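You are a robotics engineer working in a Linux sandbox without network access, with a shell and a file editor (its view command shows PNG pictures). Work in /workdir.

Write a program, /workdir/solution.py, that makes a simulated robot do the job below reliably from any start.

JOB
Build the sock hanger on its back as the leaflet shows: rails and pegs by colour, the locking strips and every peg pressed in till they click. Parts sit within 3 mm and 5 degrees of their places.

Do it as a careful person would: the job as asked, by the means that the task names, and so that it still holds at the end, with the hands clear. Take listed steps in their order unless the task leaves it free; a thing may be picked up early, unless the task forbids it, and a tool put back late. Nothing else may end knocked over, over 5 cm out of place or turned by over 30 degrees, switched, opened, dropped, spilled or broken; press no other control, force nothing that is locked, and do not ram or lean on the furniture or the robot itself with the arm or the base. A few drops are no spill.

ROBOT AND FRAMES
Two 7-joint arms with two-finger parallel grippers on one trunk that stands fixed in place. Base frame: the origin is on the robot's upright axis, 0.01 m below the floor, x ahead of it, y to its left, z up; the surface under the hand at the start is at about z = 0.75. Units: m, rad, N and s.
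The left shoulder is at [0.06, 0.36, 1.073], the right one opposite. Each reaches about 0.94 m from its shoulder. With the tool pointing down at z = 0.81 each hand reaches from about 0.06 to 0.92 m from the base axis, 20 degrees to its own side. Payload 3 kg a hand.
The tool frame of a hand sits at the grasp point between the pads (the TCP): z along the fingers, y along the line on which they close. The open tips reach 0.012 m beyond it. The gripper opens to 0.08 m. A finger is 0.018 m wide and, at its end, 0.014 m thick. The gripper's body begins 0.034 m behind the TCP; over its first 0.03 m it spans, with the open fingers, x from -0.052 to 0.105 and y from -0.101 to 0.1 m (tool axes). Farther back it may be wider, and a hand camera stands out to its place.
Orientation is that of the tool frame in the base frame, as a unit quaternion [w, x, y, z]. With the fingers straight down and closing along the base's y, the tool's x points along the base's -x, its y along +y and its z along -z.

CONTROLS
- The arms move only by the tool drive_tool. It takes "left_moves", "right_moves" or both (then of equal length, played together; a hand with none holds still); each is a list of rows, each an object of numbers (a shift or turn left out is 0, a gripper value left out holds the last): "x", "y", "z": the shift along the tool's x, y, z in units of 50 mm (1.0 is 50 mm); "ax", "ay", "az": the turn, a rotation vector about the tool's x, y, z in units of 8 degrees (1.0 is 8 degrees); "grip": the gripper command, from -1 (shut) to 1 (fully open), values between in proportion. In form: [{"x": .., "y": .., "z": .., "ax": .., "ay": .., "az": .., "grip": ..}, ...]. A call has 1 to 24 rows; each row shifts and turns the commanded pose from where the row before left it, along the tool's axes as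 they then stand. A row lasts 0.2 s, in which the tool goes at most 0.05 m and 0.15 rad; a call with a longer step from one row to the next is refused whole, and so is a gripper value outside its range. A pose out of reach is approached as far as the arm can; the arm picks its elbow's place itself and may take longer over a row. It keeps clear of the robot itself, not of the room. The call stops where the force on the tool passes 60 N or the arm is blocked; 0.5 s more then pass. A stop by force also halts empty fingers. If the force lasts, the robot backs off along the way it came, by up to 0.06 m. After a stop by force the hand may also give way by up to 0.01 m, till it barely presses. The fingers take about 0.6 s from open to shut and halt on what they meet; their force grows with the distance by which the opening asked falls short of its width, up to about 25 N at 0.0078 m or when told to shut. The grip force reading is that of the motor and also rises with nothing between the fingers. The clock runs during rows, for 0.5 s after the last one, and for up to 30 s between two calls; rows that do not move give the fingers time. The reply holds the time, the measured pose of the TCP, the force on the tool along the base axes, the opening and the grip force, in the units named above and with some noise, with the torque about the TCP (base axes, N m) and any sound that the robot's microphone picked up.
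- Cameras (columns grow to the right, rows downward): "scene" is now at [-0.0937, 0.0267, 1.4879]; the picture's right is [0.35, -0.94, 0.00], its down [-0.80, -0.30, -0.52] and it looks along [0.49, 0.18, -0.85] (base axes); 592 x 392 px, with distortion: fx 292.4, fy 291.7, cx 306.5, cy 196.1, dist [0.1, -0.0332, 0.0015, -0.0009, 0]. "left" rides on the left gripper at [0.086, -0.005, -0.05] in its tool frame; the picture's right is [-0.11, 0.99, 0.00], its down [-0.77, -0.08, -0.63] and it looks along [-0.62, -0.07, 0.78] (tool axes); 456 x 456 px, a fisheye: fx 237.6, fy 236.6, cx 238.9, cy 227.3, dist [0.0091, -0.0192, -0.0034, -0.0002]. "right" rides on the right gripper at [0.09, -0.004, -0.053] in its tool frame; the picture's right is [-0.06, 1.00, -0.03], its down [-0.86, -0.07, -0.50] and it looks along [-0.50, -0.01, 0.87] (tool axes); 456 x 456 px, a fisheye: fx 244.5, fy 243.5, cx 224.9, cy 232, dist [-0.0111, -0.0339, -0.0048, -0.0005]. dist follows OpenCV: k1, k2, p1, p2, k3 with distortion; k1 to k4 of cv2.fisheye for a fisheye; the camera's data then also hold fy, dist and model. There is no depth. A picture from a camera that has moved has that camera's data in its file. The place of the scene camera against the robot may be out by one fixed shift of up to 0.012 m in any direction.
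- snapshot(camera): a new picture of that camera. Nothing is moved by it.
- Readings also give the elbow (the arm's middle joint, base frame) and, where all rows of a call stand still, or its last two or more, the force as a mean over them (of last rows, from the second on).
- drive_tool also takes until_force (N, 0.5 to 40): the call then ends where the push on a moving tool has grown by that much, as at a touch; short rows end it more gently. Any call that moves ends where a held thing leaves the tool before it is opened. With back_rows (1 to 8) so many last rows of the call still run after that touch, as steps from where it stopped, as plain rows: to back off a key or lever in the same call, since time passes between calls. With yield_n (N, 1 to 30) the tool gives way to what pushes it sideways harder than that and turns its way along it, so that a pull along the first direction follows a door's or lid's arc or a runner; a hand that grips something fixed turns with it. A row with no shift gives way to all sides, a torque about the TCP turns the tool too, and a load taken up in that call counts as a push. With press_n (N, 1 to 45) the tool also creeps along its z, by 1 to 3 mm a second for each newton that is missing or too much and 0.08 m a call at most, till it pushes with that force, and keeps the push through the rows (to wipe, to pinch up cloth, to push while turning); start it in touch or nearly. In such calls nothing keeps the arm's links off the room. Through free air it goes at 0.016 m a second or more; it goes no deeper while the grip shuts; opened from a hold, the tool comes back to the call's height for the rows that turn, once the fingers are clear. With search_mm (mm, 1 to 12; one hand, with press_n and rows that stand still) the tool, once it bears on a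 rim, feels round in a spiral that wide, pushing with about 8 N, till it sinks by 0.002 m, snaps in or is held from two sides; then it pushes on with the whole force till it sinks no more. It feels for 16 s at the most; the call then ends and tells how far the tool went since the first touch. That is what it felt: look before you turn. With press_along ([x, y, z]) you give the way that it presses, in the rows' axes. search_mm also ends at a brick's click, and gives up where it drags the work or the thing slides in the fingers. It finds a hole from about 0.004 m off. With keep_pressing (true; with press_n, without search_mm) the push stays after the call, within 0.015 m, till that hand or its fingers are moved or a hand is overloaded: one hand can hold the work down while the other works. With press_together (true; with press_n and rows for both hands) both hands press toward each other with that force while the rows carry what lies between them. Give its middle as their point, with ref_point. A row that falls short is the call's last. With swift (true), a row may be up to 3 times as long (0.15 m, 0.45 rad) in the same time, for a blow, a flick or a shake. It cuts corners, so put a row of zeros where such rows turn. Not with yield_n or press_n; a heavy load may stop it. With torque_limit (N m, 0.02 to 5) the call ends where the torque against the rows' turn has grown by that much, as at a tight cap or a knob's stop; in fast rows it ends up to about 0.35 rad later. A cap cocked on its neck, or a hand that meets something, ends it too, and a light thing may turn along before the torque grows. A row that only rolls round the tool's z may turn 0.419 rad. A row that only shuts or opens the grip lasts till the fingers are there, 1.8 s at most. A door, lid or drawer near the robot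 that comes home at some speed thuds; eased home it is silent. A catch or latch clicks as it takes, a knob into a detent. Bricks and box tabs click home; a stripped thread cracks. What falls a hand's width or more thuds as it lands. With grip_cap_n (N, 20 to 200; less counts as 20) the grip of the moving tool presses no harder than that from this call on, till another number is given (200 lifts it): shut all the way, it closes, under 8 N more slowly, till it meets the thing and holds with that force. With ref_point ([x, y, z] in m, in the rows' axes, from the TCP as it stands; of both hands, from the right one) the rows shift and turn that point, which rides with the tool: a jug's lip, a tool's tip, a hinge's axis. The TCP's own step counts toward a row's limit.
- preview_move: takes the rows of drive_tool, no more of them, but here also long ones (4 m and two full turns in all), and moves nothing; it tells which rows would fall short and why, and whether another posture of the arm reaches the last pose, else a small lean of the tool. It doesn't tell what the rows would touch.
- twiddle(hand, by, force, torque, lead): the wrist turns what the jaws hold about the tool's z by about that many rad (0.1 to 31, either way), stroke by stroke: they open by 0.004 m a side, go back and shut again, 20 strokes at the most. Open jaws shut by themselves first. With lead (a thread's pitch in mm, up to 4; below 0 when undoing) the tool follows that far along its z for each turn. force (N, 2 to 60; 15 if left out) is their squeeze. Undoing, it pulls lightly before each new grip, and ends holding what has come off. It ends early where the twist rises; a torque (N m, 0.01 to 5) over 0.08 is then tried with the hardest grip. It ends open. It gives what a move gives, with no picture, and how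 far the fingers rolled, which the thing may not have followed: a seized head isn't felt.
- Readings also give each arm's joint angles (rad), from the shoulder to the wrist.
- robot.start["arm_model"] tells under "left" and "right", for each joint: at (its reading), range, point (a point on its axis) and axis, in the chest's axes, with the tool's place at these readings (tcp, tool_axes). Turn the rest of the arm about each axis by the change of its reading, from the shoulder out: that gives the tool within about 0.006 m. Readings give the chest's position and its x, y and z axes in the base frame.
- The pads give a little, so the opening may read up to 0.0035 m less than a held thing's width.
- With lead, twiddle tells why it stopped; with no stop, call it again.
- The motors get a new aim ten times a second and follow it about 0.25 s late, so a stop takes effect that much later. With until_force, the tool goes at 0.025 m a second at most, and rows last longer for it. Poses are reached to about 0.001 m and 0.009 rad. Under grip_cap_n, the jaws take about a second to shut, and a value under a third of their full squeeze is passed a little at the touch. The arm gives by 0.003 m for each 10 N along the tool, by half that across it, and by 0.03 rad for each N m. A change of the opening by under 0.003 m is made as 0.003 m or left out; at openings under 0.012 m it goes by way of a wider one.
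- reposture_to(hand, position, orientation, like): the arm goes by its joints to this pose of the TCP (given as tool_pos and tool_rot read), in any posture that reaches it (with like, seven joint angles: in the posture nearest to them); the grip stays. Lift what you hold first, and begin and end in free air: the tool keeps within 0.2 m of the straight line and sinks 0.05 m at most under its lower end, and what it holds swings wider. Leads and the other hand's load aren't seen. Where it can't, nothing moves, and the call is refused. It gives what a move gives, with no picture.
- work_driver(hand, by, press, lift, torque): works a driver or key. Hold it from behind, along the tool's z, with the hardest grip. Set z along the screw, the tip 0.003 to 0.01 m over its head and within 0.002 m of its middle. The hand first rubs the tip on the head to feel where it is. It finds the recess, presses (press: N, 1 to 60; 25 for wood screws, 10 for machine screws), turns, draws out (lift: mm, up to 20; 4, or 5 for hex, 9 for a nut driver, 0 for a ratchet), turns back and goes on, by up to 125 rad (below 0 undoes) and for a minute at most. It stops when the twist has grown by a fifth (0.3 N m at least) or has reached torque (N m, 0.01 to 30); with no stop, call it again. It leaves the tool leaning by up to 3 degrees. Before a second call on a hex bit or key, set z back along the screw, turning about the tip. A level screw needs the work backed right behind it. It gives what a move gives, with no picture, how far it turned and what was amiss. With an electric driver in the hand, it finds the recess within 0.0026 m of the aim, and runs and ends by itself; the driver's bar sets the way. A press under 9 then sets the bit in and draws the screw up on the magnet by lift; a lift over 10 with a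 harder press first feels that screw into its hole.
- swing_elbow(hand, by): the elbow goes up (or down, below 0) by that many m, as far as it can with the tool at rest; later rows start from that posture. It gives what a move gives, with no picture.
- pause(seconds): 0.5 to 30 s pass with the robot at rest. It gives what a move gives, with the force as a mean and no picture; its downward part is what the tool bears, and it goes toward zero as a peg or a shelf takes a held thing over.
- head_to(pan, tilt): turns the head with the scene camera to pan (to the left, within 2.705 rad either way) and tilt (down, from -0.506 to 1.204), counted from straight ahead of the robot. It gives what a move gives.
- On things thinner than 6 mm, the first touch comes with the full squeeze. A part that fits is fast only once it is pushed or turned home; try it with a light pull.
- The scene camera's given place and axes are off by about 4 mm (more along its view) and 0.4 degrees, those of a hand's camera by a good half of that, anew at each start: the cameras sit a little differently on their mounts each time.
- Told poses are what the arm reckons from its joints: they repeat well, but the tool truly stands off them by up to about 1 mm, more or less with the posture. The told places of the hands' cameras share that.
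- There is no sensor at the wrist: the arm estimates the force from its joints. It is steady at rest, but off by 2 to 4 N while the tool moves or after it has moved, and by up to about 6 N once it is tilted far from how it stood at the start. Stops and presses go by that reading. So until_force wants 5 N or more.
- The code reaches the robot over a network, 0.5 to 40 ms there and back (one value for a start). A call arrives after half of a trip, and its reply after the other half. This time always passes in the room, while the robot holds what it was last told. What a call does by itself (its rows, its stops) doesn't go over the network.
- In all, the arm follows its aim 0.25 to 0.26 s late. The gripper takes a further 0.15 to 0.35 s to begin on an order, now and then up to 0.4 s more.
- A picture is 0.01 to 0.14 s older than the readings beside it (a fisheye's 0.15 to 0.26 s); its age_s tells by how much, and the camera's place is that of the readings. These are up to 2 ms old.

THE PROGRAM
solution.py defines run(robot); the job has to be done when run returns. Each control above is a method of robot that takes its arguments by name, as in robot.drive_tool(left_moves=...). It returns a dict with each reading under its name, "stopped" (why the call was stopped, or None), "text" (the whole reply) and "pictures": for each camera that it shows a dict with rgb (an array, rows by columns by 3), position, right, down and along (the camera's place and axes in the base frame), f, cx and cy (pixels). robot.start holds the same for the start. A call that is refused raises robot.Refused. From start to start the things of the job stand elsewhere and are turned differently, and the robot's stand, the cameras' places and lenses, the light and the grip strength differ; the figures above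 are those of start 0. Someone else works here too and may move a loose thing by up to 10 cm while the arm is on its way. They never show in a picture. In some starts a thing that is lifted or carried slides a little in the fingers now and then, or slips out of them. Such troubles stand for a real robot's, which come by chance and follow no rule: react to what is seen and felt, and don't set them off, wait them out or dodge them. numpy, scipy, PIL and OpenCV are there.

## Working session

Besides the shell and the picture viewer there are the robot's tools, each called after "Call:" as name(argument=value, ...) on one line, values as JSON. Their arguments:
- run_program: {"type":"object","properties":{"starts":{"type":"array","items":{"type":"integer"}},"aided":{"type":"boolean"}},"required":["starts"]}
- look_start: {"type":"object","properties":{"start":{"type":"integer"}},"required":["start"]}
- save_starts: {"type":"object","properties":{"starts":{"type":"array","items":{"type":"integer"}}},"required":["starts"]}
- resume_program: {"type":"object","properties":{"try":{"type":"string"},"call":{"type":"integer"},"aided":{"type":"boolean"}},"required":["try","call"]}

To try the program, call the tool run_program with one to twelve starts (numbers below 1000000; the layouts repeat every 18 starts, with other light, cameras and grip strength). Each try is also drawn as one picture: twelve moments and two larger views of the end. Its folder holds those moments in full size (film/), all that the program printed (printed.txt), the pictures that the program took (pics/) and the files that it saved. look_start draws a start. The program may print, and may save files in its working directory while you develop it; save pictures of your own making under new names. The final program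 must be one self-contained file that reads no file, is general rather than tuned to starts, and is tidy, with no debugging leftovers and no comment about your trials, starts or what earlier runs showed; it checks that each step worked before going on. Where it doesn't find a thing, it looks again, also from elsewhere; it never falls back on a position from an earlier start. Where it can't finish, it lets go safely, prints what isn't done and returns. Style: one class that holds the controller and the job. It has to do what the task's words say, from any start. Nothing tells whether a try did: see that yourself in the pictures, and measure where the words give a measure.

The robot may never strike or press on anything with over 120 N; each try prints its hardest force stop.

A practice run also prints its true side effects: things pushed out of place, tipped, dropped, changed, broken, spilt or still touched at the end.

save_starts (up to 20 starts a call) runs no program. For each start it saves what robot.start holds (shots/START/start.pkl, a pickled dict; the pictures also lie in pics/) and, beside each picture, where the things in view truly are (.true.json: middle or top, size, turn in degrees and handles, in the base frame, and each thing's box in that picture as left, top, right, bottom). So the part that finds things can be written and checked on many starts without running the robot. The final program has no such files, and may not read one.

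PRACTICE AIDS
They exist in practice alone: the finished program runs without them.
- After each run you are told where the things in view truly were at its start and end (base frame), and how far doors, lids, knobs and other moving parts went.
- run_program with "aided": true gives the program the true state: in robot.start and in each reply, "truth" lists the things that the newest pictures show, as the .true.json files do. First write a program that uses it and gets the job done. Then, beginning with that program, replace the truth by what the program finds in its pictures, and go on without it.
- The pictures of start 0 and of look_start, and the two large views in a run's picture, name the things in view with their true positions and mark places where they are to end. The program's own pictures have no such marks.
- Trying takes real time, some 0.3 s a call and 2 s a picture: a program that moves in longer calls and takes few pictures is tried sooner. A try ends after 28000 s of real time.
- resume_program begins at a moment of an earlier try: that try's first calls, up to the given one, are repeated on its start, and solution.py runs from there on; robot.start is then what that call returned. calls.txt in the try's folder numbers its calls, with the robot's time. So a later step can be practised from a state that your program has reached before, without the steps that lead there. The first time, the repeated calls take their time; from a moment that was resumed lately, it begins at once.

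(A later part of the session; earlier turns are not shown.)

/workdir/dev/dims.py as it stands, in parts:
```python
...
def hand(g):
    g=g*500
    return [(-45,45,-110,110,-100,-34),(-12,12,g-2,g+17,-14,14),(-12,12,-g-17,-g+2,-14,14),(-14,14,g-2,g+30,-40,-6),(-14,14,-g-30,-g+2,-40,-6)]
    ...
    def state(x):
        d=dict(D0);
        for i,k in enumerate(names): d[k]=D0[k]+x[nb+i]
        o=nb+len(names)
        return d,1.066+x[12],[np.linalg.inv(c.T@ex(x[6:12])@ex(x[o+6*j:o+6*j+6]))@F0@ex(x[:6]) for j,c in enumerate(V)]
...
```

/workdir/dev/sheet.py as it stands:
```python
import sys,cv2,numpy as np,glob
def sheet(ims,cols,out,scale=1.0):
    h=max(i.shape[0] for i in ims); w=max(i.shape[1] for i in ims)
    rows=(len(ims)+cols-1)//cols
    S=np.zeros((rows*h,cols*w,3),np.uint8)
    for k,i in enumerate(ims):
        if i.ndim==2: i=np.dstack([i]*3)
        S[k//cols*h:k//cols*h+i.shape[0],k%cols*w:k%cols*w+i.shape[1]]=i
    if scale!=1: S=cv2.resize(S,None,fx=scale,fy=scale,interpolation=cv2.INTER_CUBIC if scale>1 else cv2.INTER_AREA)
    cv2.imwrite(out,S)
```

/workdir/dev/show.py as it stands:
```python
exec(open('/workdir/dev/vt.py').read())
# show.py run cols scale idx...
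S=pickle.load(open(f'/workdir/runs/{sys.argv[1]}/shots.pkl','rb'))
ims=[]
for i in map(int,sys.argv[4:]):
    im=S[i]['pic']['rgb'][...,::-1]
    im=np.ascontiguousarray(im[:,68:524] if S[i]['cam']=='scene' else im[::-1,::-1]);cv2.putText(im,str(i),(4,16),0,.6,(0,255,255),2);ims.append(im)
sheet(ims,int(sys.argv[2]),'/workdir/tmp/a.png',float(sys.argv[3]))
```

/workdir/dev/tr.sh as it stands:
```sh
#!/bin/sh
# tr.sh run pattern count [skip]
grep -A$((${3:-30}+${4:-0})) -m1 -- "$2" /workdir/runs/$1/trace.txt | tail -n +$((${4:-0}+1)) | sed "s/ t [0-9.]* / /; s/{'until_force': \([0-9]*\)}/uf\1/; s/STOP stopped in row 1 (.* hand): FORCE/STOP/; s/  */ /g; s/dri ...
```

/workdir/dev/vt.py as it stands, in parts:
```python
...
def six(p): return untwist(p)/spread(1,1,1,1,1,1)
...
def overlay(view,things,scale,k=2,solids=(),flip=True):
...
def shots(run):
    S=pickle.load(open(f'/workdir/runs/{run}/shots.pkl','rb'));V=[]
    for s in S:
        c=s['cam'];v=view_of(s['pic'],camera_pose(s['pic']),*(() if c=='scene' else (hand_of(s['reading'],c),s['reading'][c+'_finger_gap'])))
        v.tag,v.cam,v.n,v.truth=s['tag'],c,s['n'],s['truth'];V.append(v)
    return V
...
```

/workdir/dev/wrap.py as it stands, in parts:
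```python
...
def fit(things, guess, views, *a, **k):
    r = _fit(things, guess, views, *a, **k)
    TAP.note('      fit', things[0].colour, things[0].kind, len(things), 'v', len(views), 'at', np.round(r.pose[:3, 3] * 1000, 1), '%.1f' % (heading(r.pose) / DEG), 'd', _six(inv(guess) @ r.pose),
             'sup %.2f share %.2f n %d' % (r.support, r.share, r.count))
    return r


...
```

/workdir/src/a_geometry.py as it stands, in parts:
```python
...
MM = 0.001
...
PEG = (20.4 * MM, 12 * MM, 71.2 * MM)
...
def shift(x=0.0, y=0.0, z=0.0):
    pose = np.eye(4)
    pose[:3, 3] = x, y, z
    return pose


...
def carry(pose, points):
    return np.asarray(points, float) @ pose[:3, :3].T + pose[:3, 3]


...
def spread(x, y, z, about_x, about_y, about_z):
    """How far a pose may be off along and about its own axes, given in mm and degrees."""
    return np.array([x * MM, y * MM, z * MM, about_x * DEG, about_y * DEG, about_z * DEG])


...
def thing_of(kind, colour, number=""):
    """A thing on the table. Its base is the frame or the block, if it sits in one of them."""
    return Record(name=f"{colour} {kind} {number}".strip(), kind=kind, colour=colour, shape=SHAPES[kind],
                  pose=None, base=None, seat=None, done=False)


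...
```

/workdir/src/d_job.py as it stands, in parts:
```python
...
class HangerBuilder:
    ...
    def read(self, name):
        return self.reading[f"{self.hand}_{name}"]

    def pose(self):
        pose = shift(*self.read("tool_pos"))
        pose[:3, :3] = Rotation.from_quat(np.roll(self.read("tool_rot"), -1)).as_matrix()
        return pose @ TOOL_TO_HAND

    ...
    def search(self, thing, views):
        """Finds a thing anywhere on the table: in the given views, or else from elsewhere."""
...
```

```bash
cd /workdir && cat > dev/hs.py <<'E'
import re,sys,numpy as np
# per attempt: in-hand fits, base fits, first contact height, peak force
for run in sys.argv[2:]:
    print(run);line='';kind='';F=[]
    for l in open(f'/workdir/runs/{run}/trace.txt'):
        if l.startswith('=='): kind=l.split()[2];name=l[3:].strip()[0]
        if kind not in sys.argv[1].split(','): continue
        if l.startswith('-- take'): line='T '
        m=re.match(r'\s+fit (\w+) (\w+) .* d \[(.*)\] sup (\S+) share (\S+)',l)
        if m:
            d=np.array(m[3].split(),float)
            if m[2]==kind: line+='[%4.1f %4.1f %4.1f p%4.1f y%4.1f %s] '%(*d[[0,1,2,4,5]],m[5][1:])
            elif m[2]!='rail': line+='%s(%.1f %s) '%(m[2][0],np.hypot(*d[:2]),m[4][1:])
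        if 'hold changed' in l: F=[]
        m=re.search(r'\[\S+, \S+, (\S+)\] yaw.* F \[\S+, \S+, (\S+)\]',l)
        if m: F.append((float(m[1]),float(m[2])))
        if 'pushed' in l:
            h=float(l.split()[-2]);print(name,line,'| %.1f -> %.1f F%.0f'%(h+(F[0][0]-F[-1][0])*1e3,h,max(f for z,f in F)),l.split()[-1][0]);line=''
E
python3 dev/hs.py rail,strip 015_start31 015_start35 015_start34 | cut -c1-200 | grep -v "^p \[" ; python3 dev/hs.py peg 015_start31 015_start35 | cut -c1-200
```

```text
015_start31
y T [ 0.7  0.5 -2.1 p-0.0 y 0.0 .93] [ 0.2  0.0  0.0 p 0.0 y 0.0 .83] f(0.2 .85) [-0.1 -0.2  0.5 p-0.4 y-0.0 .78] f(0.6 .72)  | -0.2 -> -0.5 F18 F
g T [ 0.2  0.0 -1.3 p-0.1 y-0.2 .91] [-0.1  0.0 -0.2 p 0.2 y 0.0 .85] f(0.5 .81) [ 0.3 -0.5  0.1 p-0.3 y-0.1 .74] f(0.2 .63)  | 0.3 -> 0.5 F15 F
b T [ 1.3 -0.6 -1.4 p 0.0 y-0.1 .95] [ 0.2 -0.0  0.7 p 0.1 y 0.2 .79] f(0.5 .73) [ 0.1 -0.1  0.0 p-0.3 y-0.1 .78] f(0.5 .69)  | 0.5 -> 0.5 F15 F
p T [ 0.5  0.2  0.8 p 0.1 y-0.1 .93] [-0.1 -0.2 -0.7 p 0.1 y-0.0 .91] f(0.6 .81) [ 1.0  0.3  1.1 p-0.1 y 0.0 .82] f(0.2 .73)  | 6.5 -> 6.1 F14 F
o T [ 0.2 -0.2  0.3 p 0.1 y-0.1 .00] [ 0.3  0.7 -0.7 p-0.3 y 0.1 .99] f(1.1 .80) [ 0.1 -0.2 -0.1 p 0.0 y-0.2 .98] f(0.5 .71)  | 1.5 -> 1.5 F0 T
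o T [ 0.2  0.0 -0.4 p 0.1 y-0.0 .00] [ 0.7  0.6 -0.3 p-0.1 y 0.1 .92] f(0.8 .58) [-0.2 -0.2 -0.1 p 0.0 y-0.0 .94] f(0.6 .46)  | 2.2 -> 0.6 F14 T
015_start35
g T [ 0.6 -0.6 -0.7 p 0.1 y-0.2 .99] [ 0.0  0.1 -0.1 p-0.1 y-0.1 .88] f(0.5 .77) [-0.2  0.3 -0.1 p 0.0 y 0.1 .86] f(0.3 .76)  | 0.4 -> 0.3 F15 F
y T [-0.4 -0.1 -0.8 p-0.0 y 0.0 .00] [ 0.5 -0.1 -0.5 p 0.1 y 0.3 .88] f(0.4 .79) [-0.1 -0.3  0.5 p 0.0 y 0.0 .86] f(0.3 .72)  | 0.4 -> 0.4 F18 F
b T [ 0.6 -0.2 -0.3 p 0.1 y-0.1 .92] [-0.9 -0.7 -0.1 p-0.1 y 0.0 .86] f(0.6 .79) [ 0.3 -0.1 -0.1 p 0.1 y 0.0 .88] f(0.4 .67)  | -0.9 -> -0.8 F18 F
p T [ 0.7  0.1 -0.9 p-0.1 y 0.0 .95] [ 0.7  0.9  0.3 p-0.4 y-0.1 .80] f(0.8 .75) [-1.6  0.3  1.1 p 0.4 y 0.1 .84] f(0.5 .74)  | 6.3 -> 6.5 F15 F
o T [-0.1 -0.0 -0.2 p-0.1 y-0.0 .00] [-0.1  0.5 -0.7 p 0.1 y 0.2 .98] f(0.6 .75) [ 0.1 -0.3  0.1 p-0.1 y-0.1 .92] f(0.4 .74)  | 1.8 -> 0.2 F34 T
o T [ 0.4 -0.4  0.1 p 0.0 y 0.0 .00] [ 0.2  0.1 -0.7 p 0.1 y 0.0 .96] f(1.1 .66) [ 0.0 -0.1  0.6 p 0.1 y-0.0 .90] f(0.2 .72)  | 2.2 -> 0.4 F25 T
015_start34
y T [-0.3  0.3 -0.9 p 0.0 y 0.1 .00] [ 0.4  0.3  0.1 p-0.1 y 0.0 .90] f(0.4 .80) [-0.1  0.1 -0.4 p 0.2 y 0.1 .91] f(0.7 .71)  | 0.1 -> 0.0 F17 F
g T [-0.3 -0.1 -0.8 p-0.0 y-0.1 .96] [ 0.6 -0.1 -0.5 p 0.1 y-0.0 .89] f(0.4 .79) [-0.1  0.5 -0.1 p 0.1 y-0.0 .86] f(0.3 .71)  | 0.0 -> 0.0 F17 F
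b T [ 0.1  0.0 -0.7 p-0.1 y-0.1 .98] [ 0.1  0.5 -0.3 p 0.1 y 0.0 .90] f(0.7 .84) [ 0.2 -0.1  0.2 p 0.1 y 0.0 .90] f(0.1 .69)  | 0.1 -> -0.1 F15 F
p T [-0.3  1.1 -0.8 p 0.0 y-0.0 .99] [-0.1  0.3  0.0 p 0.1 y 0.0 .85] f(0.9 .75) [-0.0 -0.1 -0.2 p 0.1 y 0.1 .87] f(0.2 .72)  | 0.6 -> 0.4 F16 F
o T [ 0.0 -0.8 -0.4 p 0.1 y-0.1 .00] [ 0.2 -0.2 -0.2 p-0.2 y-0.0 .96] f(0.9 .80) [-0.2  0.3  0.3 p 0.1 y-0.1 .99] f(0.3 .76)  | 3.1 -> 1.9 F25 T
o T [ 0.0  0.2 -0.2 p 0.0 y-0.0 .00] [-0.2 -0.7  0.8 p-0.2 y 0.1 .96] f(0.7 .43) [ 0.3  0.3 -0.4 p 0.0 y-0.1 .00] f(1.5 .39) f(2.2 .79) [-0.4 -0.2 -2.4 p 2.9 y-0.4 .96] f(0.7 .53) [-0.2  0.1 -0.3 p 0.
015_start31
b T b(1.1 .76) [-0.1  0.0 -0.3 p-0.1 y-0.9 .89] f(0.7 .76) [-0.0 -0.0 -0.1 p-0.0 y-0.0 .84] f(0.6 .71)  | 7.1 -> 0.4 F16 F
b [-0.1 -0.0 -0.0 p-0.0 y-0.2 .62] f(0.7 .74)  | -0.1 -> -0.1 F16 F
b [-0.0 -0.1 -0.0 p-0.0 y-0.2 .74] f(0.7 .57)  | 5.9 -> 0.0 F18 T
b T b(0.6 .69) [-0.1 -0.3 -0.2 p-0.1 y 0.3 .91] f(0.3 .64) [ 0.0  0.0  0.1 p 0.1 y 1.0 .81] f(0.3 .52)  | 0.3 -> -0.0 F15 F
b [ 0.0  0.6  0.0 p 0.1 y-0.3 .79] f(0.5 .68)  | 5.7 -> 0.3 F12 T
b T b(0.2 .69) [-0.1  0.4 -0.3 p-0.1 y 0.0 .86] f(0.4 .54) [ 0.1  0.3  0.1 p 0.1 y 0.1 .86] f(0.5 .47)  | 7.3 -> 0.3 F25 T
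y T b(0.2 .57) [ 0.1 -0.1  0.4 p 0.1 y 0.7 .73] f(0.5 .53) [-0.0 -0.2  0.0 p 0.0 y 0.7 .78] f(0.6 .58)  | 3.0 -> -3.2 F17 F
y [-0.1 -0.4  0.1 p-0.0 y 1.3 .74] f(0.6 .44)  | 3.1 -> -3.5 F14 T
y T b(0.4 .59) [ 0.1 -0.1  0.5 p 0.2 y 1.0 .82] f(0.3 .46) [-0.0 -0.2 -0.1 p-0.0 y-1.4 .91] f(0.3 .50)  | 0.3 -> 0.4 F15 F
y [ 0.1  0.2  0.3 p 0.1 y-0.1 .65] f(0.3 .59)  | 6.4 -> 0.2 F14 T
y T b(0.5 .56) [-0.0 -0.5  0.1 p-0.1 y-0.3 .81] f(1.1 .51) [-0.1 -0.1  0.1 p-0.1 y-0.8 .78] f(0.2 .46)  | 7.3 -> 1.1 F14 T
g T b(0.3 .69) [-0.1 -0.7 -0.3 p-0.1 y-0.0 .88] f(0.9 .50) [ 0.1  0.2  0.1 p 0.1 y-0.6 .86] f(0.5 .45)  | 6.8 -> 0.8 F7 T
g T b(0.2 .97) [-0.2 -0.4 -0.6 p-0.1 y 0.8 .88] f(0.6 .53) [ 0.2  0.2  0.6 p 0.2 y 0.2 .73] f(0.1 .51)  | 1.1 -> 1.0 F18 F
g [-0.0 -0.1 -0.0 p-0.0 y-0.4 .65] f(0.1 .77)  | 5.6 -> 2.2 F14 T
g T b(0.3 .77) [ 0.3 -0.3 -0.6 p 0.2 y 0.5 .75] f(1.0 .55) [ 0.1 -0.0  0.0 p 0.0 y 0.8 .58] f(0.2 .46)  | 4.3 -> -0.3 F12 T
p T b(0.3 .50) [-0.0 -0.4 -0.2 p-0.1 y 0.4 .88] f(0.3 .59) [ 0.1  0.0  0.2 p 0.1 y-1.1 .76] f(0.4 .60)  | 0.8 -> 0.7 F14 F
p [-0.0 -0.1 -0.0 p 0.0 y 1.0 .84] f(0.5 .54)  | 0.2 -> 0.3 F19 F
p [-0.0  0.3 -0.0 p 0.0 y-0.2 .71] f(0.5 .57)  | 4.9 -> -0.2 F14 T
p T b(0.0 .53) [ 0.0 -0.1  0.1 p 0.0 y-0.2 .86] f(0.3 .57) [ 0.1 -0.3  0.1 p 0.1 y 0.1 .83] f(0.4 .52)  | 6.5 -> -0.1 F13 T
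p T b(0.5 .86) [ 0.1 -0.2 -0.1 p-0.1 y-0.0 .78] f(0.9 .52) [-0.0 -0.2  0.1 p-0.1 y-0.2 .71] f(0.2 .52)  | 5.8 -> -0.9 F31 T
015_start35
b T b(1.5 .84) [-0.1 -0.6  0.0 p-0.0 y-0.4 .92] f(0.7 .84) [ 0.1 -0.1 -0.2 p 0.1 y 0.2 .81] f(0.1 .81)  | 0.2 -> 0.2 F16 F
b [ 0.0  0.2  0.0 p-0.0 y-0.6 .68] f(0.3 .84)  | -0.3 -> -0.3 F18 F
b [ 0.1  0.2 -0.2 p 0.0 y-0.5 .69] f(0.2 .86)  | 7.3 -> 0.3 F21 T
b T b(0.4 .89) [ 0.0  0.3 -0.3 p 0.0 y 0.3 .88] f(0.5 .71) [-0.0 -0.1 -0.1 p-0.0 y-0.2 .78] f(0.3 .61)  | 7.8 -> 0.9 F26 T
b T b(1.0 .76) [-0.2 -0.7  0.4 p-0.2 y-1.1 .84] f(0.4 .72) [ 0.1  0.3 -0.2 p 0.1 y 0.5 .84] f(0.2 .68)  | 8.2 -> 0.7 F33 T
y T b(1.1 .82) [-0.1  0.6  0.2 p-0.2 y-0.8 .89] f(0.6 .63) [ 0.0 -0.6 -0.1 p 0.0 y 0.5 .86] f(0.2 .63)  | 0.5 -> 0.4 F15 F
y [ 0.1 -0.4 -0.2 p 0.1 y 0.4 .88] f(0.3 .60)  | 7.9 -> -0.5 F36 T
y T b(1.3 .91) [ 0.1 -0.5 -0.3 p 0.1 y 0.5 .92] f(1.1 .64) [ 0.1 -0.3 -0.2 p 0.1 y-0.2 .84] f(0.3 .59)  | 7.1 -> -0.2 F34 T
y T b(0.7 .86) [ 0.1 -0.1  0.1 p 0.1 y 0.3 .68] f(1.1 .72) [ 0.1  0.1  0.2 p 0.1 y-0.4 .59] f(0.2 .78)  | 5.4 -> 0.2 F24 T
g T b(0.5 .87) [ 0.2 -1.1 -0.4 p 0.2 y-0.6 .92] f(0.3 .58) [ 0.1 -0.1 -0.1 p 0.1 y 0.7 .89] f(0.4 .46)  | -0.2 -> -0.2 F19 F
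g [ 0.1 -0.2 -0.1 p 0.1 y-1.0 .63] f(0.6 .52)  | 6.1 -> -0.7 F19 T
g T b(0.6 .92) [-0.2  0.1  0.2 p-0.1 y-0.9 .70] f(0.6 .59) [-0.1  0.0  0.2 p-0.1 y-0.9 .68] f(0.4 .45)  | 7.0 -> 0.1 F25 T
g T b(0.6 .93) [-0.1  0.1 -0.2 p-0.1 y 0.5 .84] f(1.8 .70) [ 0.0  0.3  0.1 p 0.0 y 0.1 .64] f(0.2 .74)  | 5.5 -> -0.6 F24 T
p T b(0.6 .92) [ 0.1 -1.3  0.0 p 0.1 y-2.6 .63] f(0.2 .61) [ 0.1 -1.3  0.0 p 0.1 y-2.9 .60] f(0.5 .55)  | 7.9 -> 0.6 F25 T
p T b(1.2 .85) [ 0.0 -1.1 -0.1 p 0.0 y-0.7 .92] f(0.6 .61) [ 0.1 -0.2  0.0 p 0.0 y-0.2 .85] f(0.4 .62)  | 7.3 -> 0.6 F24 T
p T b(0.8 .87) [ 0.0  1.0  0.1 p 0.1 y-1.4 .80] f(0.4 .67) [ 0.0  0.3  0.1 p 0.1 y-0.5 .73] f(0.6 .71)  | 6.1 -> 0.2 F25 T
```

```bash
cd /workdir && sh dev/tr.sh 015_start31 "== yellow peg" 30 | cut -c1-150; cat > tmp/e3.py <<'E'
exec(open('/workdir/dev/vt.py').read())
# true place of the held part in the hand, per picture
for run in sys.argv[1:]:
    V=shots(run);last=None;out={}
    for i,v in enumerate(V):
        if v.tag.startswith('line') and 'strip' not in v.tag and v.cam!='scene':
            c,k=v.tag.split()[1:3]
            T=[t for t in v.truth if t['name'].startswith(c) and t['name'].endswith(k)]
            if not T: continue
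            t=min(T,key=lambda t:norm(np.array(t['centre'])-v.hand[:3,3]))
            p=carry(inv(v.hand),t['centre'])*1000
            if norm(p)<(30 if k=='peg' else 90): out.setdefault(v.tag[5:],[]).append('%d:(%.0f %.0f %.0f t%d)'%(i,*p,t['tilt']))
    for k,x in out.items(): print(run[-2:],k,' '.join(x[:4]))
E
python3 tmp/e3.py 015_start31 015_start35
```

```text
== yellow peg 8
-- take yellow peg 8 left 0.11 [ 0. 0. 50.43 0. 0. 0. ] gap 29.2 to yellow rail 0.052000000000000005 0
346 l 13 [0.661, -0.0657, 0.8384] yaw -0.2 lean 0.2 0.0 F [3.7, -0.4, 1.7] gap 0.0292 0.0 
347 snapshot left #64 take yellow peg 8
 fit wood block 10 v 1 at [ 647.1 -135. 731.2] -10.7 d [-0.21 0.04 -0.46 -0.1 0.03 0. ] sup 0.57 share 0.68 n 914
348 l 2 [0.6605, -0.0662, 0.8259] yaw -0.7 lean -0.2 -0.0 F [3.2, -1.8, 0.2] gap 0.0292 0.0 
349 l 1 uf12 [0.6601, -0.0663, 0.7882] yaw -0.5 lean -0.2 0.3 F [2.6, -1.4, 0.3] gap 0.0292 0.2 
350 l 1 [0.6602, -0.0663, 0.7878] yaw -0.5 lean -0.2 0.3 F [2.6, -0.6, 0.6] gap 0.0112 64.9 
351 l 3 [0.66, -0.0659, 0.8037] yaw -0.5 lean -0.2 0.3 F [1.6, -1.8, -2.2] gap 0.0112 64.7 
352 l 11 [0.6139, 0.1548, 0.8775] yaw 6.7 lean 0.3 0.7 F [1.0, -2.4, -0.4] gap 0.0112 65.1 
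353 snapshot left #65 line yellow peg 8
 fit yellow peg 1 v 1 at [613.7 155.3 827.7] 7.4 d [ 0.1 -0.11 0.39 0.08 0.12 0.68] sup 0.26 share 0.73 n 89
 fit white frame 10 v 1 at [569.7 115.6 730.4] 6.4 d [-0.51 -0.16 0.37 -0.08 0.24 -0.01] sup 0.53 share 0.71 n 1117
 fit yellow rail 1 v 1 at [565. 149.1 739.1] 6.6 d [-0.18 -0.03 -0.05 0. 0. 0.17] sup 0.94 share 0.96 n 142
354 l 7 [0.6139, 0.1539, 0.8112] yaw 6.7 lean -0.1 1.0 F [1.0, -2.0, 0.5] gap 0.0112 64.3 
355 snapshot left #66 line yellow peg 8
 fit yellow peg 1 v 1 at [613.3 154. 761. ] 7.4 d [-0.01 -0.18 0.04 0.08 0.01 0.72] sup 0.01 share 0.78 n 83
 fit white frame 10 v 1 at [570.3 115.8 730.3] 6.4 d [ 0.6 0.09 -0.15 -0.05 -0.15 -0.04] sup 0.58 share 0.72 n 884
 fit yellow rail 1 v 1 at [565.6 149.2 738.7] 6.5 d [-0.06 -0.04 -0.21 0. 0.05 0.02] sup 0.94 share 0.97 n 136
356 l 2 [0.6143, 0.1542, 0.8053] yaw 6.2 lean -0.4 0.6 F [1.4, -2.0, 0.9] gap 0.0112 64.9 
 hold changed [ 0. 0. -0. -0. 0. 0.] over [-0.39 -0.37 12.61 -0.28 -0.21 -0.34]
357 l 1 uf7 [0.6153, 0.1549, 0.7957] yaw 6.5 lean -0.3 0.9 F [1.8, -0.1, 0.0] gap 0.0112 65.1 STOP 
358 l 2 [0.6142, 0.1545, 0.794] yaw 6.5 lean -0.3 0.8 F [0.8, -1.1, 0.4] gap 0.0112 65.0 
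359 l 2 [0.6145, 0.1544, 0.7915] yaw 6.5 lean 0.2 0.9 F [0.7, 0.0, 0.1] gap 0.0112 65.0 
360 l 2 [0.6145, 0.1547, 0.7895] yaw 6.5 lean -0.3 0.8 F [1.8, -0.7, 2.0] gap 0.0112 64.5 
361 l 2 [0.6147, 0.1546, 0.7895] yaw 6.5 lean -0.3 0.9 F [0.3, -0.3, 6.6] gap 0.0112 64.7 
362 l 2 [0.6148, 0.1541, 0.7894] yaw 6.5 lean 0.3 0.4 F [0.5, 0.6, 12.0] gap 0.0112 65.4 
363 l 2 [0.6152, 0.1546, 0.7894] yaw 6.4 lean -0.4 0.8 F [0.3, -0.5, 17.0] gap 0.0112 64.8 
364 l 2 [0.615, 0.1547, 0.7895] yaw 6.5 lean -0.3 0.8 F [1.9, -0.9, 2.4] gap 0.0112 64.9 
 pushed yellow peg 8 -3.2 False
365 l 4 [0.6147, 0.1542, 0.8094] yaw 6.4 lean -0.3 0.8 F [2.4, -0.2, -2.1] gap 0.0112 65.2 
31 yellow rail 21:(0 -0 -8 t0) 22:(1 0 -8 t0)
31 green rail 25:(-0 0 -8 t0) 26:(1 -0 -8 t0)
31 blue rail 29:(0 1 -10 t1) 30:(0 0 -9 t0)
31 pink rail 33:(31 1 -11 t1) 34:(31 0 -11 t0) 35:(31 -0 -8 t5) 36:(32 0 -6 t5)
31 blue peg 1 53:(1 -0 -17 t1) 54:(0 1 -17 t1) 55:(1 0 -17 t0) 56:(0 -0 -17 t1)
31 blue peg 6 58:(-0 0 -23 t0) 59:(-0 0 -23 t0) 60:(-1 -0 -23 t0)
31 blue peg 7 62:(-0 0 -24 t0) 63:(1 -0 -23 t1)
31 yellow peg 8 65:(0 0 -13 t1) 66:(0 0 -13 t0) 67:(-0 0 -14 t0)
31 yellow peg 4 69:(1 0 -17 t1) 70:(0 -0 -16 t2) 71:(1 1 -17 t2)
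31 yellow peg 10 73:(0 0 -16 t1) 74:(1 1 -16 t2)
31 green peg 9 76:(-0 -0 -18 t0) 77:(1 -0 -17 t0)
31 green peg 5 79:(0 0 -17 t0) 80:(-0 -0 -17 t1) 81:(0 0 -17 t1)
31 green peg 2 83:(-1 -0 -17 t1) 84:(-1 -0 -18 t0)
31 pink peg 12 86:(0 0 -17 t0) 87:(1 0 -17 t1) 88:(-0 -0 -17 t1) 89:(1 0 -17 t0)
31 pink peg 3 94:(0 0 -17 t1) 95:(0 -0 -17 t1)
35 green rail 21:(1 0 -9 t0) 22:(0 1 -8 t1)
35 yellow rail 25:(1 1 -10 t0) 26:(0 1 -9 t0)
35 blue rail 29:(2 1 -11 t0) 30:(1 1 -12 t0)
35 pink rail 33:(16 1 -10 t0) 34:(16 1 -10 t0) 35:(16 1 -8 t4)
35 blue peg 8 44:(1 1 -18 t0) 45:(1 1 -19 t0) 46:(1 0 -19 t0) 47:(0 1 -19 t0)
35 blue peg 3 49:(1 1 -19 t0) 50:(1 1 -19 t0)
35 blue peg 4 52:(2 1 -19 t1) 53:(3 1 -18 t0)
35 yellow peg 11 55:(1 0 -18 t1) 56:(2 1 -18 t0) 57:(1 1 -18 t0)
35 yellow peg 2 59:(-0 -0 -18 t1) 60:(-0 0 -18 t1)
35 yellow peg 7 62:(2 -0 -17 t3) 63:(2 -0 -17 t3)
35 green peg 12 65:(-0 -0 -19 t1) 66:(-0 -0 -18 t0) 67:(-1 0 -18 t0)
35 green peg 10 69:(2 -0 -17 t4) 70:(2 0 -18 t4)
35 green peg 6 72:(-0 -0 -18 t0) 73:(1 0 -18 t1)
35 pink peg 9 75:(-4 0 -18 t7) 76:(-4 0 -18 t7)
35 pink peg 1 78:(-0 0 -18 t1) 79:(-0 1 -18 t0)
```

```bash
cd /workdir && sh dev/tr.sh 015_start35 "== pink peg 9" 30 | cut -c1-150; grep "take yellow peg 7 \|take green peg 10 " runs/015_start35/trace.txt | cut -c1-100; python3 dev/show.py 015_start35 3 1.0 74 75 76
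```

```text
== pink peg 9
-- take pink peg 9 right 0.08 [ 0. 0. 52.68 0. 0. 180. ] gap 29.9 to pink rail 0.052000000000000005 0
403 r 14 [0.588, -0.3447, 0.8535] yaw -13.7 lean -0.1 0.1 F [-1.5, -1.7, 0.1] gap 0.0299 0.1 
404 snapshot right #74 take pink peg 9
 fit wood block 4 v 1 at [ 510.7 -296. 743.3] 22.8 d [ 0.56 0. 0.03 0.08 -0.1 0.16] sup 0.92 share 0.94 n 330
405 r 2 [0.5898, -0.3441, 0.8402] yaw -13.8 lean 0.3 -0.3 F [-0.3, -1.7, 1.2] gap 0.0299 0.0 
406 r 1 uf12 [0.5898, -0.3426, 0.8023] yaw -13.3 lean 0.1 0.2 F [0.0, -0.8, 2.5] gap 0.0299 0.1 
407 r 1 [0.5891, -0.3426, 0.8032] yaw -13.3 lean 0.2 0.1 F [1.1, -0.1, 3.3] gap 0.0121 63.6 
408 r 3 [0.5897, -0.3431, 0.8184] yaw -13.4 lean 0.1 0.2 F [0.1, -1.5, -0.5] gap 0.0121 63.4 
409 r 12 [0.5514, -0.1097, 0.8927] yaw -2.6 lean 0.5 0.4 F [-0.2, -0.8, 1.1] gap 0.0119 63.7 
410 snapshot right #75 line pink peg 9
 fit pink peg 1 v 1 at [ 551.9 -108.8 839.6] 174.6 d [ 0.14 -1.33 0. -0.47 0.11 -2.64] sup 0.00 share 0.63 n 76
 fit white frame 16 v 1 at [ 5.064e+02 -2.000e-01 7.433e+02] -2.9 d [ 0.11 0.16 0.46 -0.07 0.18 -0.12] sup 0.61 share 0.76 n 1166
 fit pink rail 1 v 1 at [ 501.2 -107.5 751. ] -2.9 d [ 0.31 -0.07 -0.06 0. 0.01 0.12] sup 0.96 share 0.98 n 140
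411 r 7 [0.5517, -0.1095, 0.8272] yaw -2.7 lean -0.1 0.3 F [-0.3, -0.3, 0.5] gap 0.0119 63.7 
412 snapshot right #76 line pink peg 9
 fit pink peg 1 v 1 at [ 552.3 -109.2 774.1] 174.3 d [ 0.11 -1.27 0.01 -0.54 0.11 -2.87] sup 0.00 share 0.60 n 77
 fit white frame 16 v 1 at [506.9 -0. 743.2] -2.9 d [ 0.49 0.23 -0.06 0.2 -0.18 0. ] sup 0.55 share 0.71 n 710
 fit pink rail 1 v 1 at [ 501.7 -107.4 750.6] -2.9 d [-0.03 -0.04 -0. -0. 0.02 -0. ] sup 0.82 share 0.92 n 135
413 r 2 [0.5526, -0.1091, 0.8216] yaw -2.6 lean 0.2 0.6 F [0.8, -1.9, -0.5] gap 0.0119 64.1 
 hold changed [-0. 0. 0. -0. 0. -0.] over [-0.08 0.33 13.45 -0.05 0.22 0.13]
414 r 1 uf7 [0.553, -0.1089, 0.816] yaw -2.6 lean 0.3 0.7 F [0.4, -1.2, 1.6] gap 0.0119 63.4 STOP 
415 r 2 [0.5527, -0.1098, 0.8156] yaw -2.9 lean 0.3 0.2 F [-0.3, -2.6, 6.6] gap 0.0119 64.2 
416 r 2 [0.5529, -0.1098, 0.8153] yaw -2.9 lean 0.3 0.2 F [-1.1, -3.0, 11.2] gap 0.0119 64.6 
417 r 2 [0.5528, -0.1095, 0.8152] yaw -2.7 lean 0.3 0.0 F [-1.7, -4.1, 15.6] gap 0.0119 64.6 
418 r 2 [0.5532, -0.109, 0.815] yaw -3.0 lean -0.0 0.3 F [-2.8, -4.1, 20.8] gap 0.0119 63.6 
419 r 2 [0.5532, -0.1094, 0.8146] yaw -2.5 lean 0.5 0.4 F [-4.0, -3.1, 25.4] gap 0.0119 63.9 
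420 r 2 [0.5533, -0.1094, 0.8092] yaw -2.7 lean 0.1 0.2 F [1.6, -1.6, 20.3] gap 0.0119 63.6 
421 r 2 [0.5533, -0.1093, 0.8085] yaw -2.7 lean 0.1 0.3 F [-0.2, -3.3, 22.6] gap 0.0119 63.9 {'heard': 'snap'}
422 r 2 [0.553, -0.1097, 0.8087] yaw -2.9 lean 0.2 0.3 F [-0.6, -1.7, 1.1] gap 0.0119 63.8 
 pushed pink peg 9 0.6 True
-- take yellow peg 7 right 0.42 [ 0.    0.   52.68  0.    0.    0.  ] gap 22.9 to yellow rail -0.052
-- take green peg 10 right 0.15 [  0.     0.    52.68   0.     0.   180.  ] gap 29.9 to green rail 0
```

View /workdir/tmp/a.png

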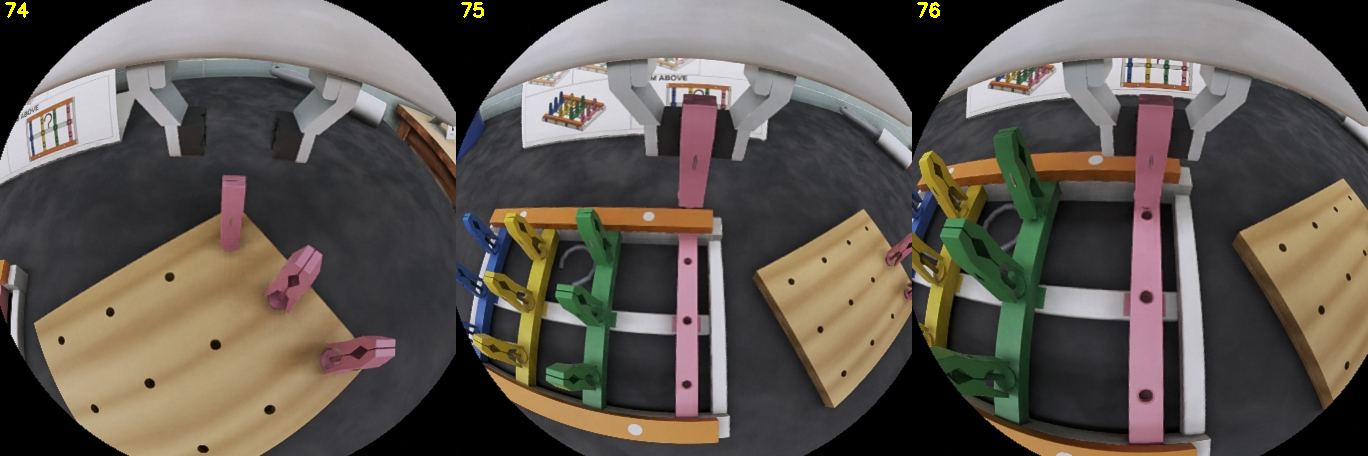

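```bash
cd /workdir && cat >> dev/vt.py <<'E'
def job_of(run):
    j=HangerBuilder.__new__(HangerBuilder);j.__dict__.update(pickle.load(open(f'/workdir/runs/{run}/state.pkl','rb')))
    V=shots(run)
    for v in V: v.pose=v.pose@j.mounts[v.cam]
    return j,V
E
cat > tmp/e4.py <<'E'
exec(open('/workdir/dev/vt.py').read())
ims=[]
for run in sys.argv[1:]:
    j,V=job_of(run);prev=None
    for i,v in enumerate(V):
        if v.tag.startswith('take') and 'peg' in v.tag: first=True;print();print(run[-2:],i,v.tag[5:11],'t0=%d'%max(t['tilt'] for t in v.truth if 'peg' in t['name']),end=' ')
        if v.tag.startswith('line') and 'peg' in v.tag and v.cam!='scene':
            c=v.tag.split()[1]
            T=[t for t in v.truth if t['name'].startswith(c) and t['name'].endswith('peg')]
            if not T: continue
            t=min(T,key=lambda t:norm(np.array(t['centre'])-v.hand[:3,3]))
            p=carry(inv(v.hand),t['centre'])*1000
            if norm(p)>30: continue
            peg=thing_of('peg',c);z0=((48 if p[2]<-21 else 41)*j.scale+12)*MM
            g=v.hand@shift(z=-z0);peg.pose=g
            r=fit([peg],g,[v],j.scale,spread(5,.7,4,.4,6,2),radii=(12,8,5,3,2,2))
            q=carry(inv(v.hand)@r.pose,(0,0,PEG[2]/2*j.scale))*1000;d=six(inv(g)@r.pose)
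            if first: print('true %4.1f %4.1f t%d'%(p[0],p[2]+z0*1e3-35.6*j.scale,t['tilt']),end=' ')
            print('| tip %4.1f %4.1f p%4.1f %.2f'%(d[0],d[2],d[4],r.share),end=' ')
            if first and len(ims)<24: ims.append(overlay(v,[(peg,r.pose)],j.scale,3)[230:720,570:830])
            first=False
sheet(ims,8,'tmp/a.png',.65)
E
python3 tmp/e4.py 015_start31 015_start35
```

```text
31 52 blue p t0=0 true  0.6  0.2 t1 | tip -6.5  1.0 p 3.6 0.82 | tip -2.1 -0.7 p 5.1 0.87 | tip -5.2 -2.5 p 7.5 0.74 | tip -3.0 -1.1 p 0.1 0.68 
31 57 blue p t0=1 true -0.2  0.2 t0 | tip -6.9  0.2 p 7.7 0.88 | tip -3.0 -0.2 p 4.1 0.79 | tip -4.4 -0.1 p 5.5 0.85 
31 61 blue p t0=1 true -0.1 -0.1 t0 | tip  0.3 -0.4 p 0.4 0.87 | tip -2.0 -0.8 p 5.2 0.84 
31 64 yellow t0=1 true  0.3  3.6 t1 | tip -5.3  3.6 p 4.5 0.81 | tip -1.6  3.0 p 2.7 0.91 | tip -3.5  3.2 p 4.1 0.88 
31 68 yellow t0=1 true  0.7  0.3 t1 | tip -8.7  1.7 p 9.3 0.82 | tip -1.6  0.6 p 1.7 0.84 | tip -0.9  1.0 p 1.3 0.67 
31 72 yellow t0=1 true  0.5  1.4 t1 | tip -5.0  1.0 p 5.0 0.80 | tip -0.7  0.1 p 2.5 0.77 
31 75 green  t0=2 true -0.1 -0.5 t0 | tip -0.8 -0.8 p 0.9 0.87 | tip -0.7 -1.3 p 3.0 0.86 
31 78 green  t0=1 true  0.3  0.1 t0 | tip -0.1 -1.2 p 1.9 0.87 | tip -1.0 -0.6 p 1.6 0.76 | tip -2.8 -2.4 p 5.2 0.72 
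31 82 green  t0=1 true -0.8 -0.3 t1 | tip  0.2 -1.0 p-0.8 0.77 | tip -3.0 -0.1 p 4.1 0.72 
31 85 pink p t0=1 true  0.4  0.1 t0 | tip -4.3 -0.1 p 4.3 0.81 | tip -0.3 -2.3 p 0.0 0.80 | tip -2.9 -2.1 p 2.8 0.84 | tip -1.1 -3.0 p 3.2 0.72 
31 90 pink p t0=1 
31 93 pink p t0=1 true  0.4  0.4 t1 | tip  2.4 -0.8 p-4.3 0.82 | tip -9.1  1.9 p 1.9 0.65 
35 43 blue p t0=0 true  0.6 -0.9 t0 | tip -0.0 -1.0 p 1.7 0.86 | tip -0.6 -1.1 p 1.7 0.80 | tip -1.7 -1.8 p 1.8 0.83 | tip -1.8 -1.0 p 2.3 0.69 
35 48 blue p t0=0 true  1.3 -1.5 t0 | tip -0.1 -1.1 p 1.9 0.91 | tip  0.3 -0.8 p 0.7 0.82 
35 51 blue p t0=0 true  2.5 -1.3 t1 | tip  2.5 -0.6 p 2.0 0.88 | tip  0.4 -0.4 p 2.5 0.82 
35 54 yellow t0=0 true  0.6 -0.9 t1 | tip -3.6  0.6 p 4.7 0.86 | tip  0.6 -0.1 p 1.2 0.86 | tip -0.2  0.0 p 1.4 0.88 
35 58 yellow t0=0 true -0.2 -0.5 t1 | tip -6.1  0.6 p 5.4 0.93 | tip  0.1  0.0 p-1.1 0.84 
35 61 yellow t0=0 true  1.9 -0.1 t3 | tip -0.1  0.8 p 4.2 0.88 | tip -5.5  2.7 p 1.2 0.47 
35 64 green  t0=3 true -0.2 -1.2 t1 | tip -6.7 -0.2 p 6.1 0.87 | tip  0.6 -0.7 p-1.3 0.89 | tip -7.0 -2.0 p 2.4 0.71 
35 68 green  t0=2 true  1.9 -0.1 t4 | tip -8.1  0.5 p 7.3 0.64 | tip -0.8 -0.2 p 4.6 0.71 
35 71 green  t0=4 true -0.2 -0.4 t0 | tip  0.3 -0.2 p-0.5 0.81 | tip -5.1 -2.1 p 2.8 0.63 
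35 74 pink p t0=3 true -4.3 -0.4 t7 | tip -1.2 -0.4 p-5.3 0.97 | tip -1.7 -0.6 p-4.2 0.89 
35 77 pink p t0=6 true -0.4 -0.6 t1 | tip -0.2 -0.6 p 0.2 0.92 | tip -1.8 -0.0 p 0.3 0.84 
35 80 pink p t0=5 
```

View /workdir/tmp/a.png

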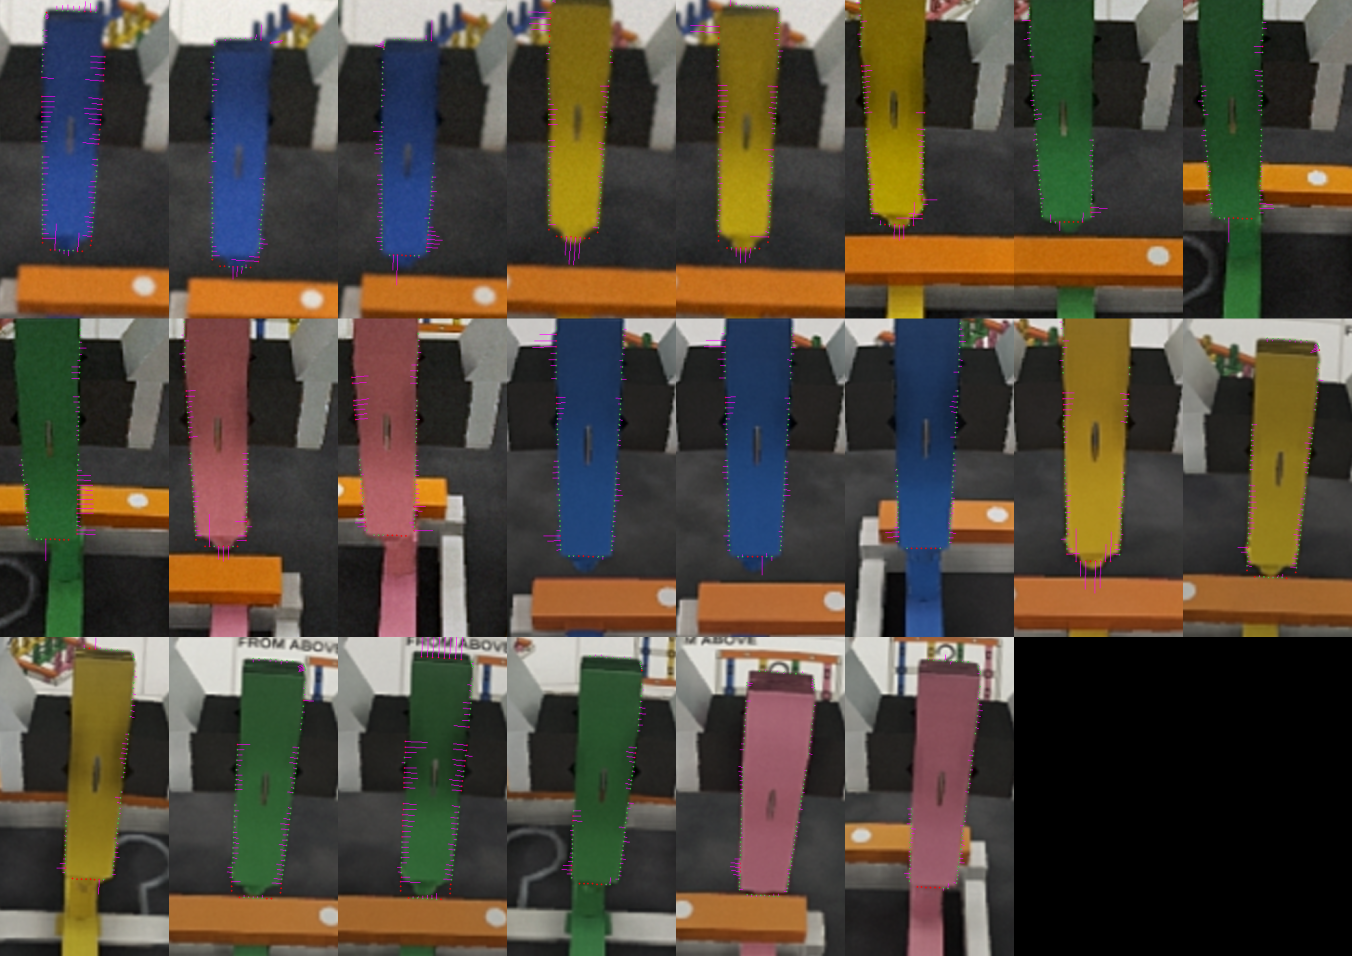

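```bash
cd /workdir && cat > tmp/e5.py <<'E'
exec(open('/workdir/dev/vt.py').read())
j,V=job_of('015_start35')
for i in range(60,len(V)):
    print(i,V[i].tag,[(t['name'][:6],t['centre'],t['tilt']) for t in V[i].truth if t['tilt']>1])
E
python3 tmp/e5.py; python3 dev/show.py 015_start35 2 1.5 80 81; ls runs/015_start35/film | tail -3
```

```text
60 line yellow peg 2 []
61 take yellow peg 7 []
62 line yellow peg 7 [('yellow', [0.46, 0.038, 0.875], 3)]
63 line yellow peg 7 [('yellow', [0.458, 0.036, 0.81], 3)]
64 take green peg 12 [('yellow', [0.458, 0.037, 0.791], 3)]
65 line green peg 12 [('yellow', [0.458, 0.037, 0.791], 3)]
66 line green peg 12 [('yellow', [0.458, 0.037, 0.791], 3)]
67 line green peg 12 [('yellow', [0.458, 0.037, 0.791], 3)]
68 take green peg 10 [('yellow', [0.457, 0.037, 0.791], 2)]
69 line green peg 10 [('yellow', [0.457, 0.037, 0.791], 2), ('green ', [0.56, -0.039, 0.876], 4)]
70 line green peg 10 [('yellow', [0.457, 0.037, 0.791], 2), ('green ', [0.558, -0.038, 0.809], 4)]
71 take green peg 6 [('yellow', [0.456, 0.037, 0.791], 2), ('green ', [0.558, -0.038, 0.791], 4)]
72 line green peg 6 [('yellow', [0.456, 0.037, 0.791], 2), ('green ', [0.558, -0.038, 0.791], 4)]
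73 line green peg 6 [('yellow', [0.456, 0.037, 0.791], 2), ('green ', [0.558, -0.038, 0.791], 4)]
74 take pink peg 9 [('yellow', [0.456, 0.037, 0.791], 2), ('green ', [0.557, -0.038, 0.791], 3)]
75 line pink peg 9 [('yellow', [0.456, 0.037, 0.791], 2), ('green ', [0.557, -0.038, 0.791], 3), ('pink s', [0.547, -0.109, 0.875], 7)]
76 line pink peg 9 [('yellow', [0.456, 0.037, 0.791], 2), ('green ', [0.557, -0.038, 0.791], 3), ('pink s', [0.548, -0.109, 0.809], 7)]
77 take pink peg 1 [('green ', [0.556, -0.038, 0.791], 3), ('pink s', [0.549, -0.109, 0.791], 6)]
78 line pink peg 1 [('green ', [0.556, -0.038, 0.791], 3), ('pink s', [0.549, -0.109, 0.791], 6)]
79 line pink peg 1 [('green ', [0.556, -0.038, 0.791], 3), ('pink s', [0.549, -0.109, 0.791], 6)]
80 take pink peg 5 [('green ', [0.556, -0.038, 0.791], 2), ('pink s', [0.549, -0.11, 0.791], 5)]
81 line pink peg 5 [('green ', [0.556, -0.038, 0.791], 2), ('pink s', [0.549, -0.11, 0.791], 5)]
82 line pink peg 5 [('green ', [0.556, -0.038, 0.791], 2), ('pink s', [0.549, -0.11, 0.791], 5)]
09_432s.png
10_594s.png
11_629s.png
```

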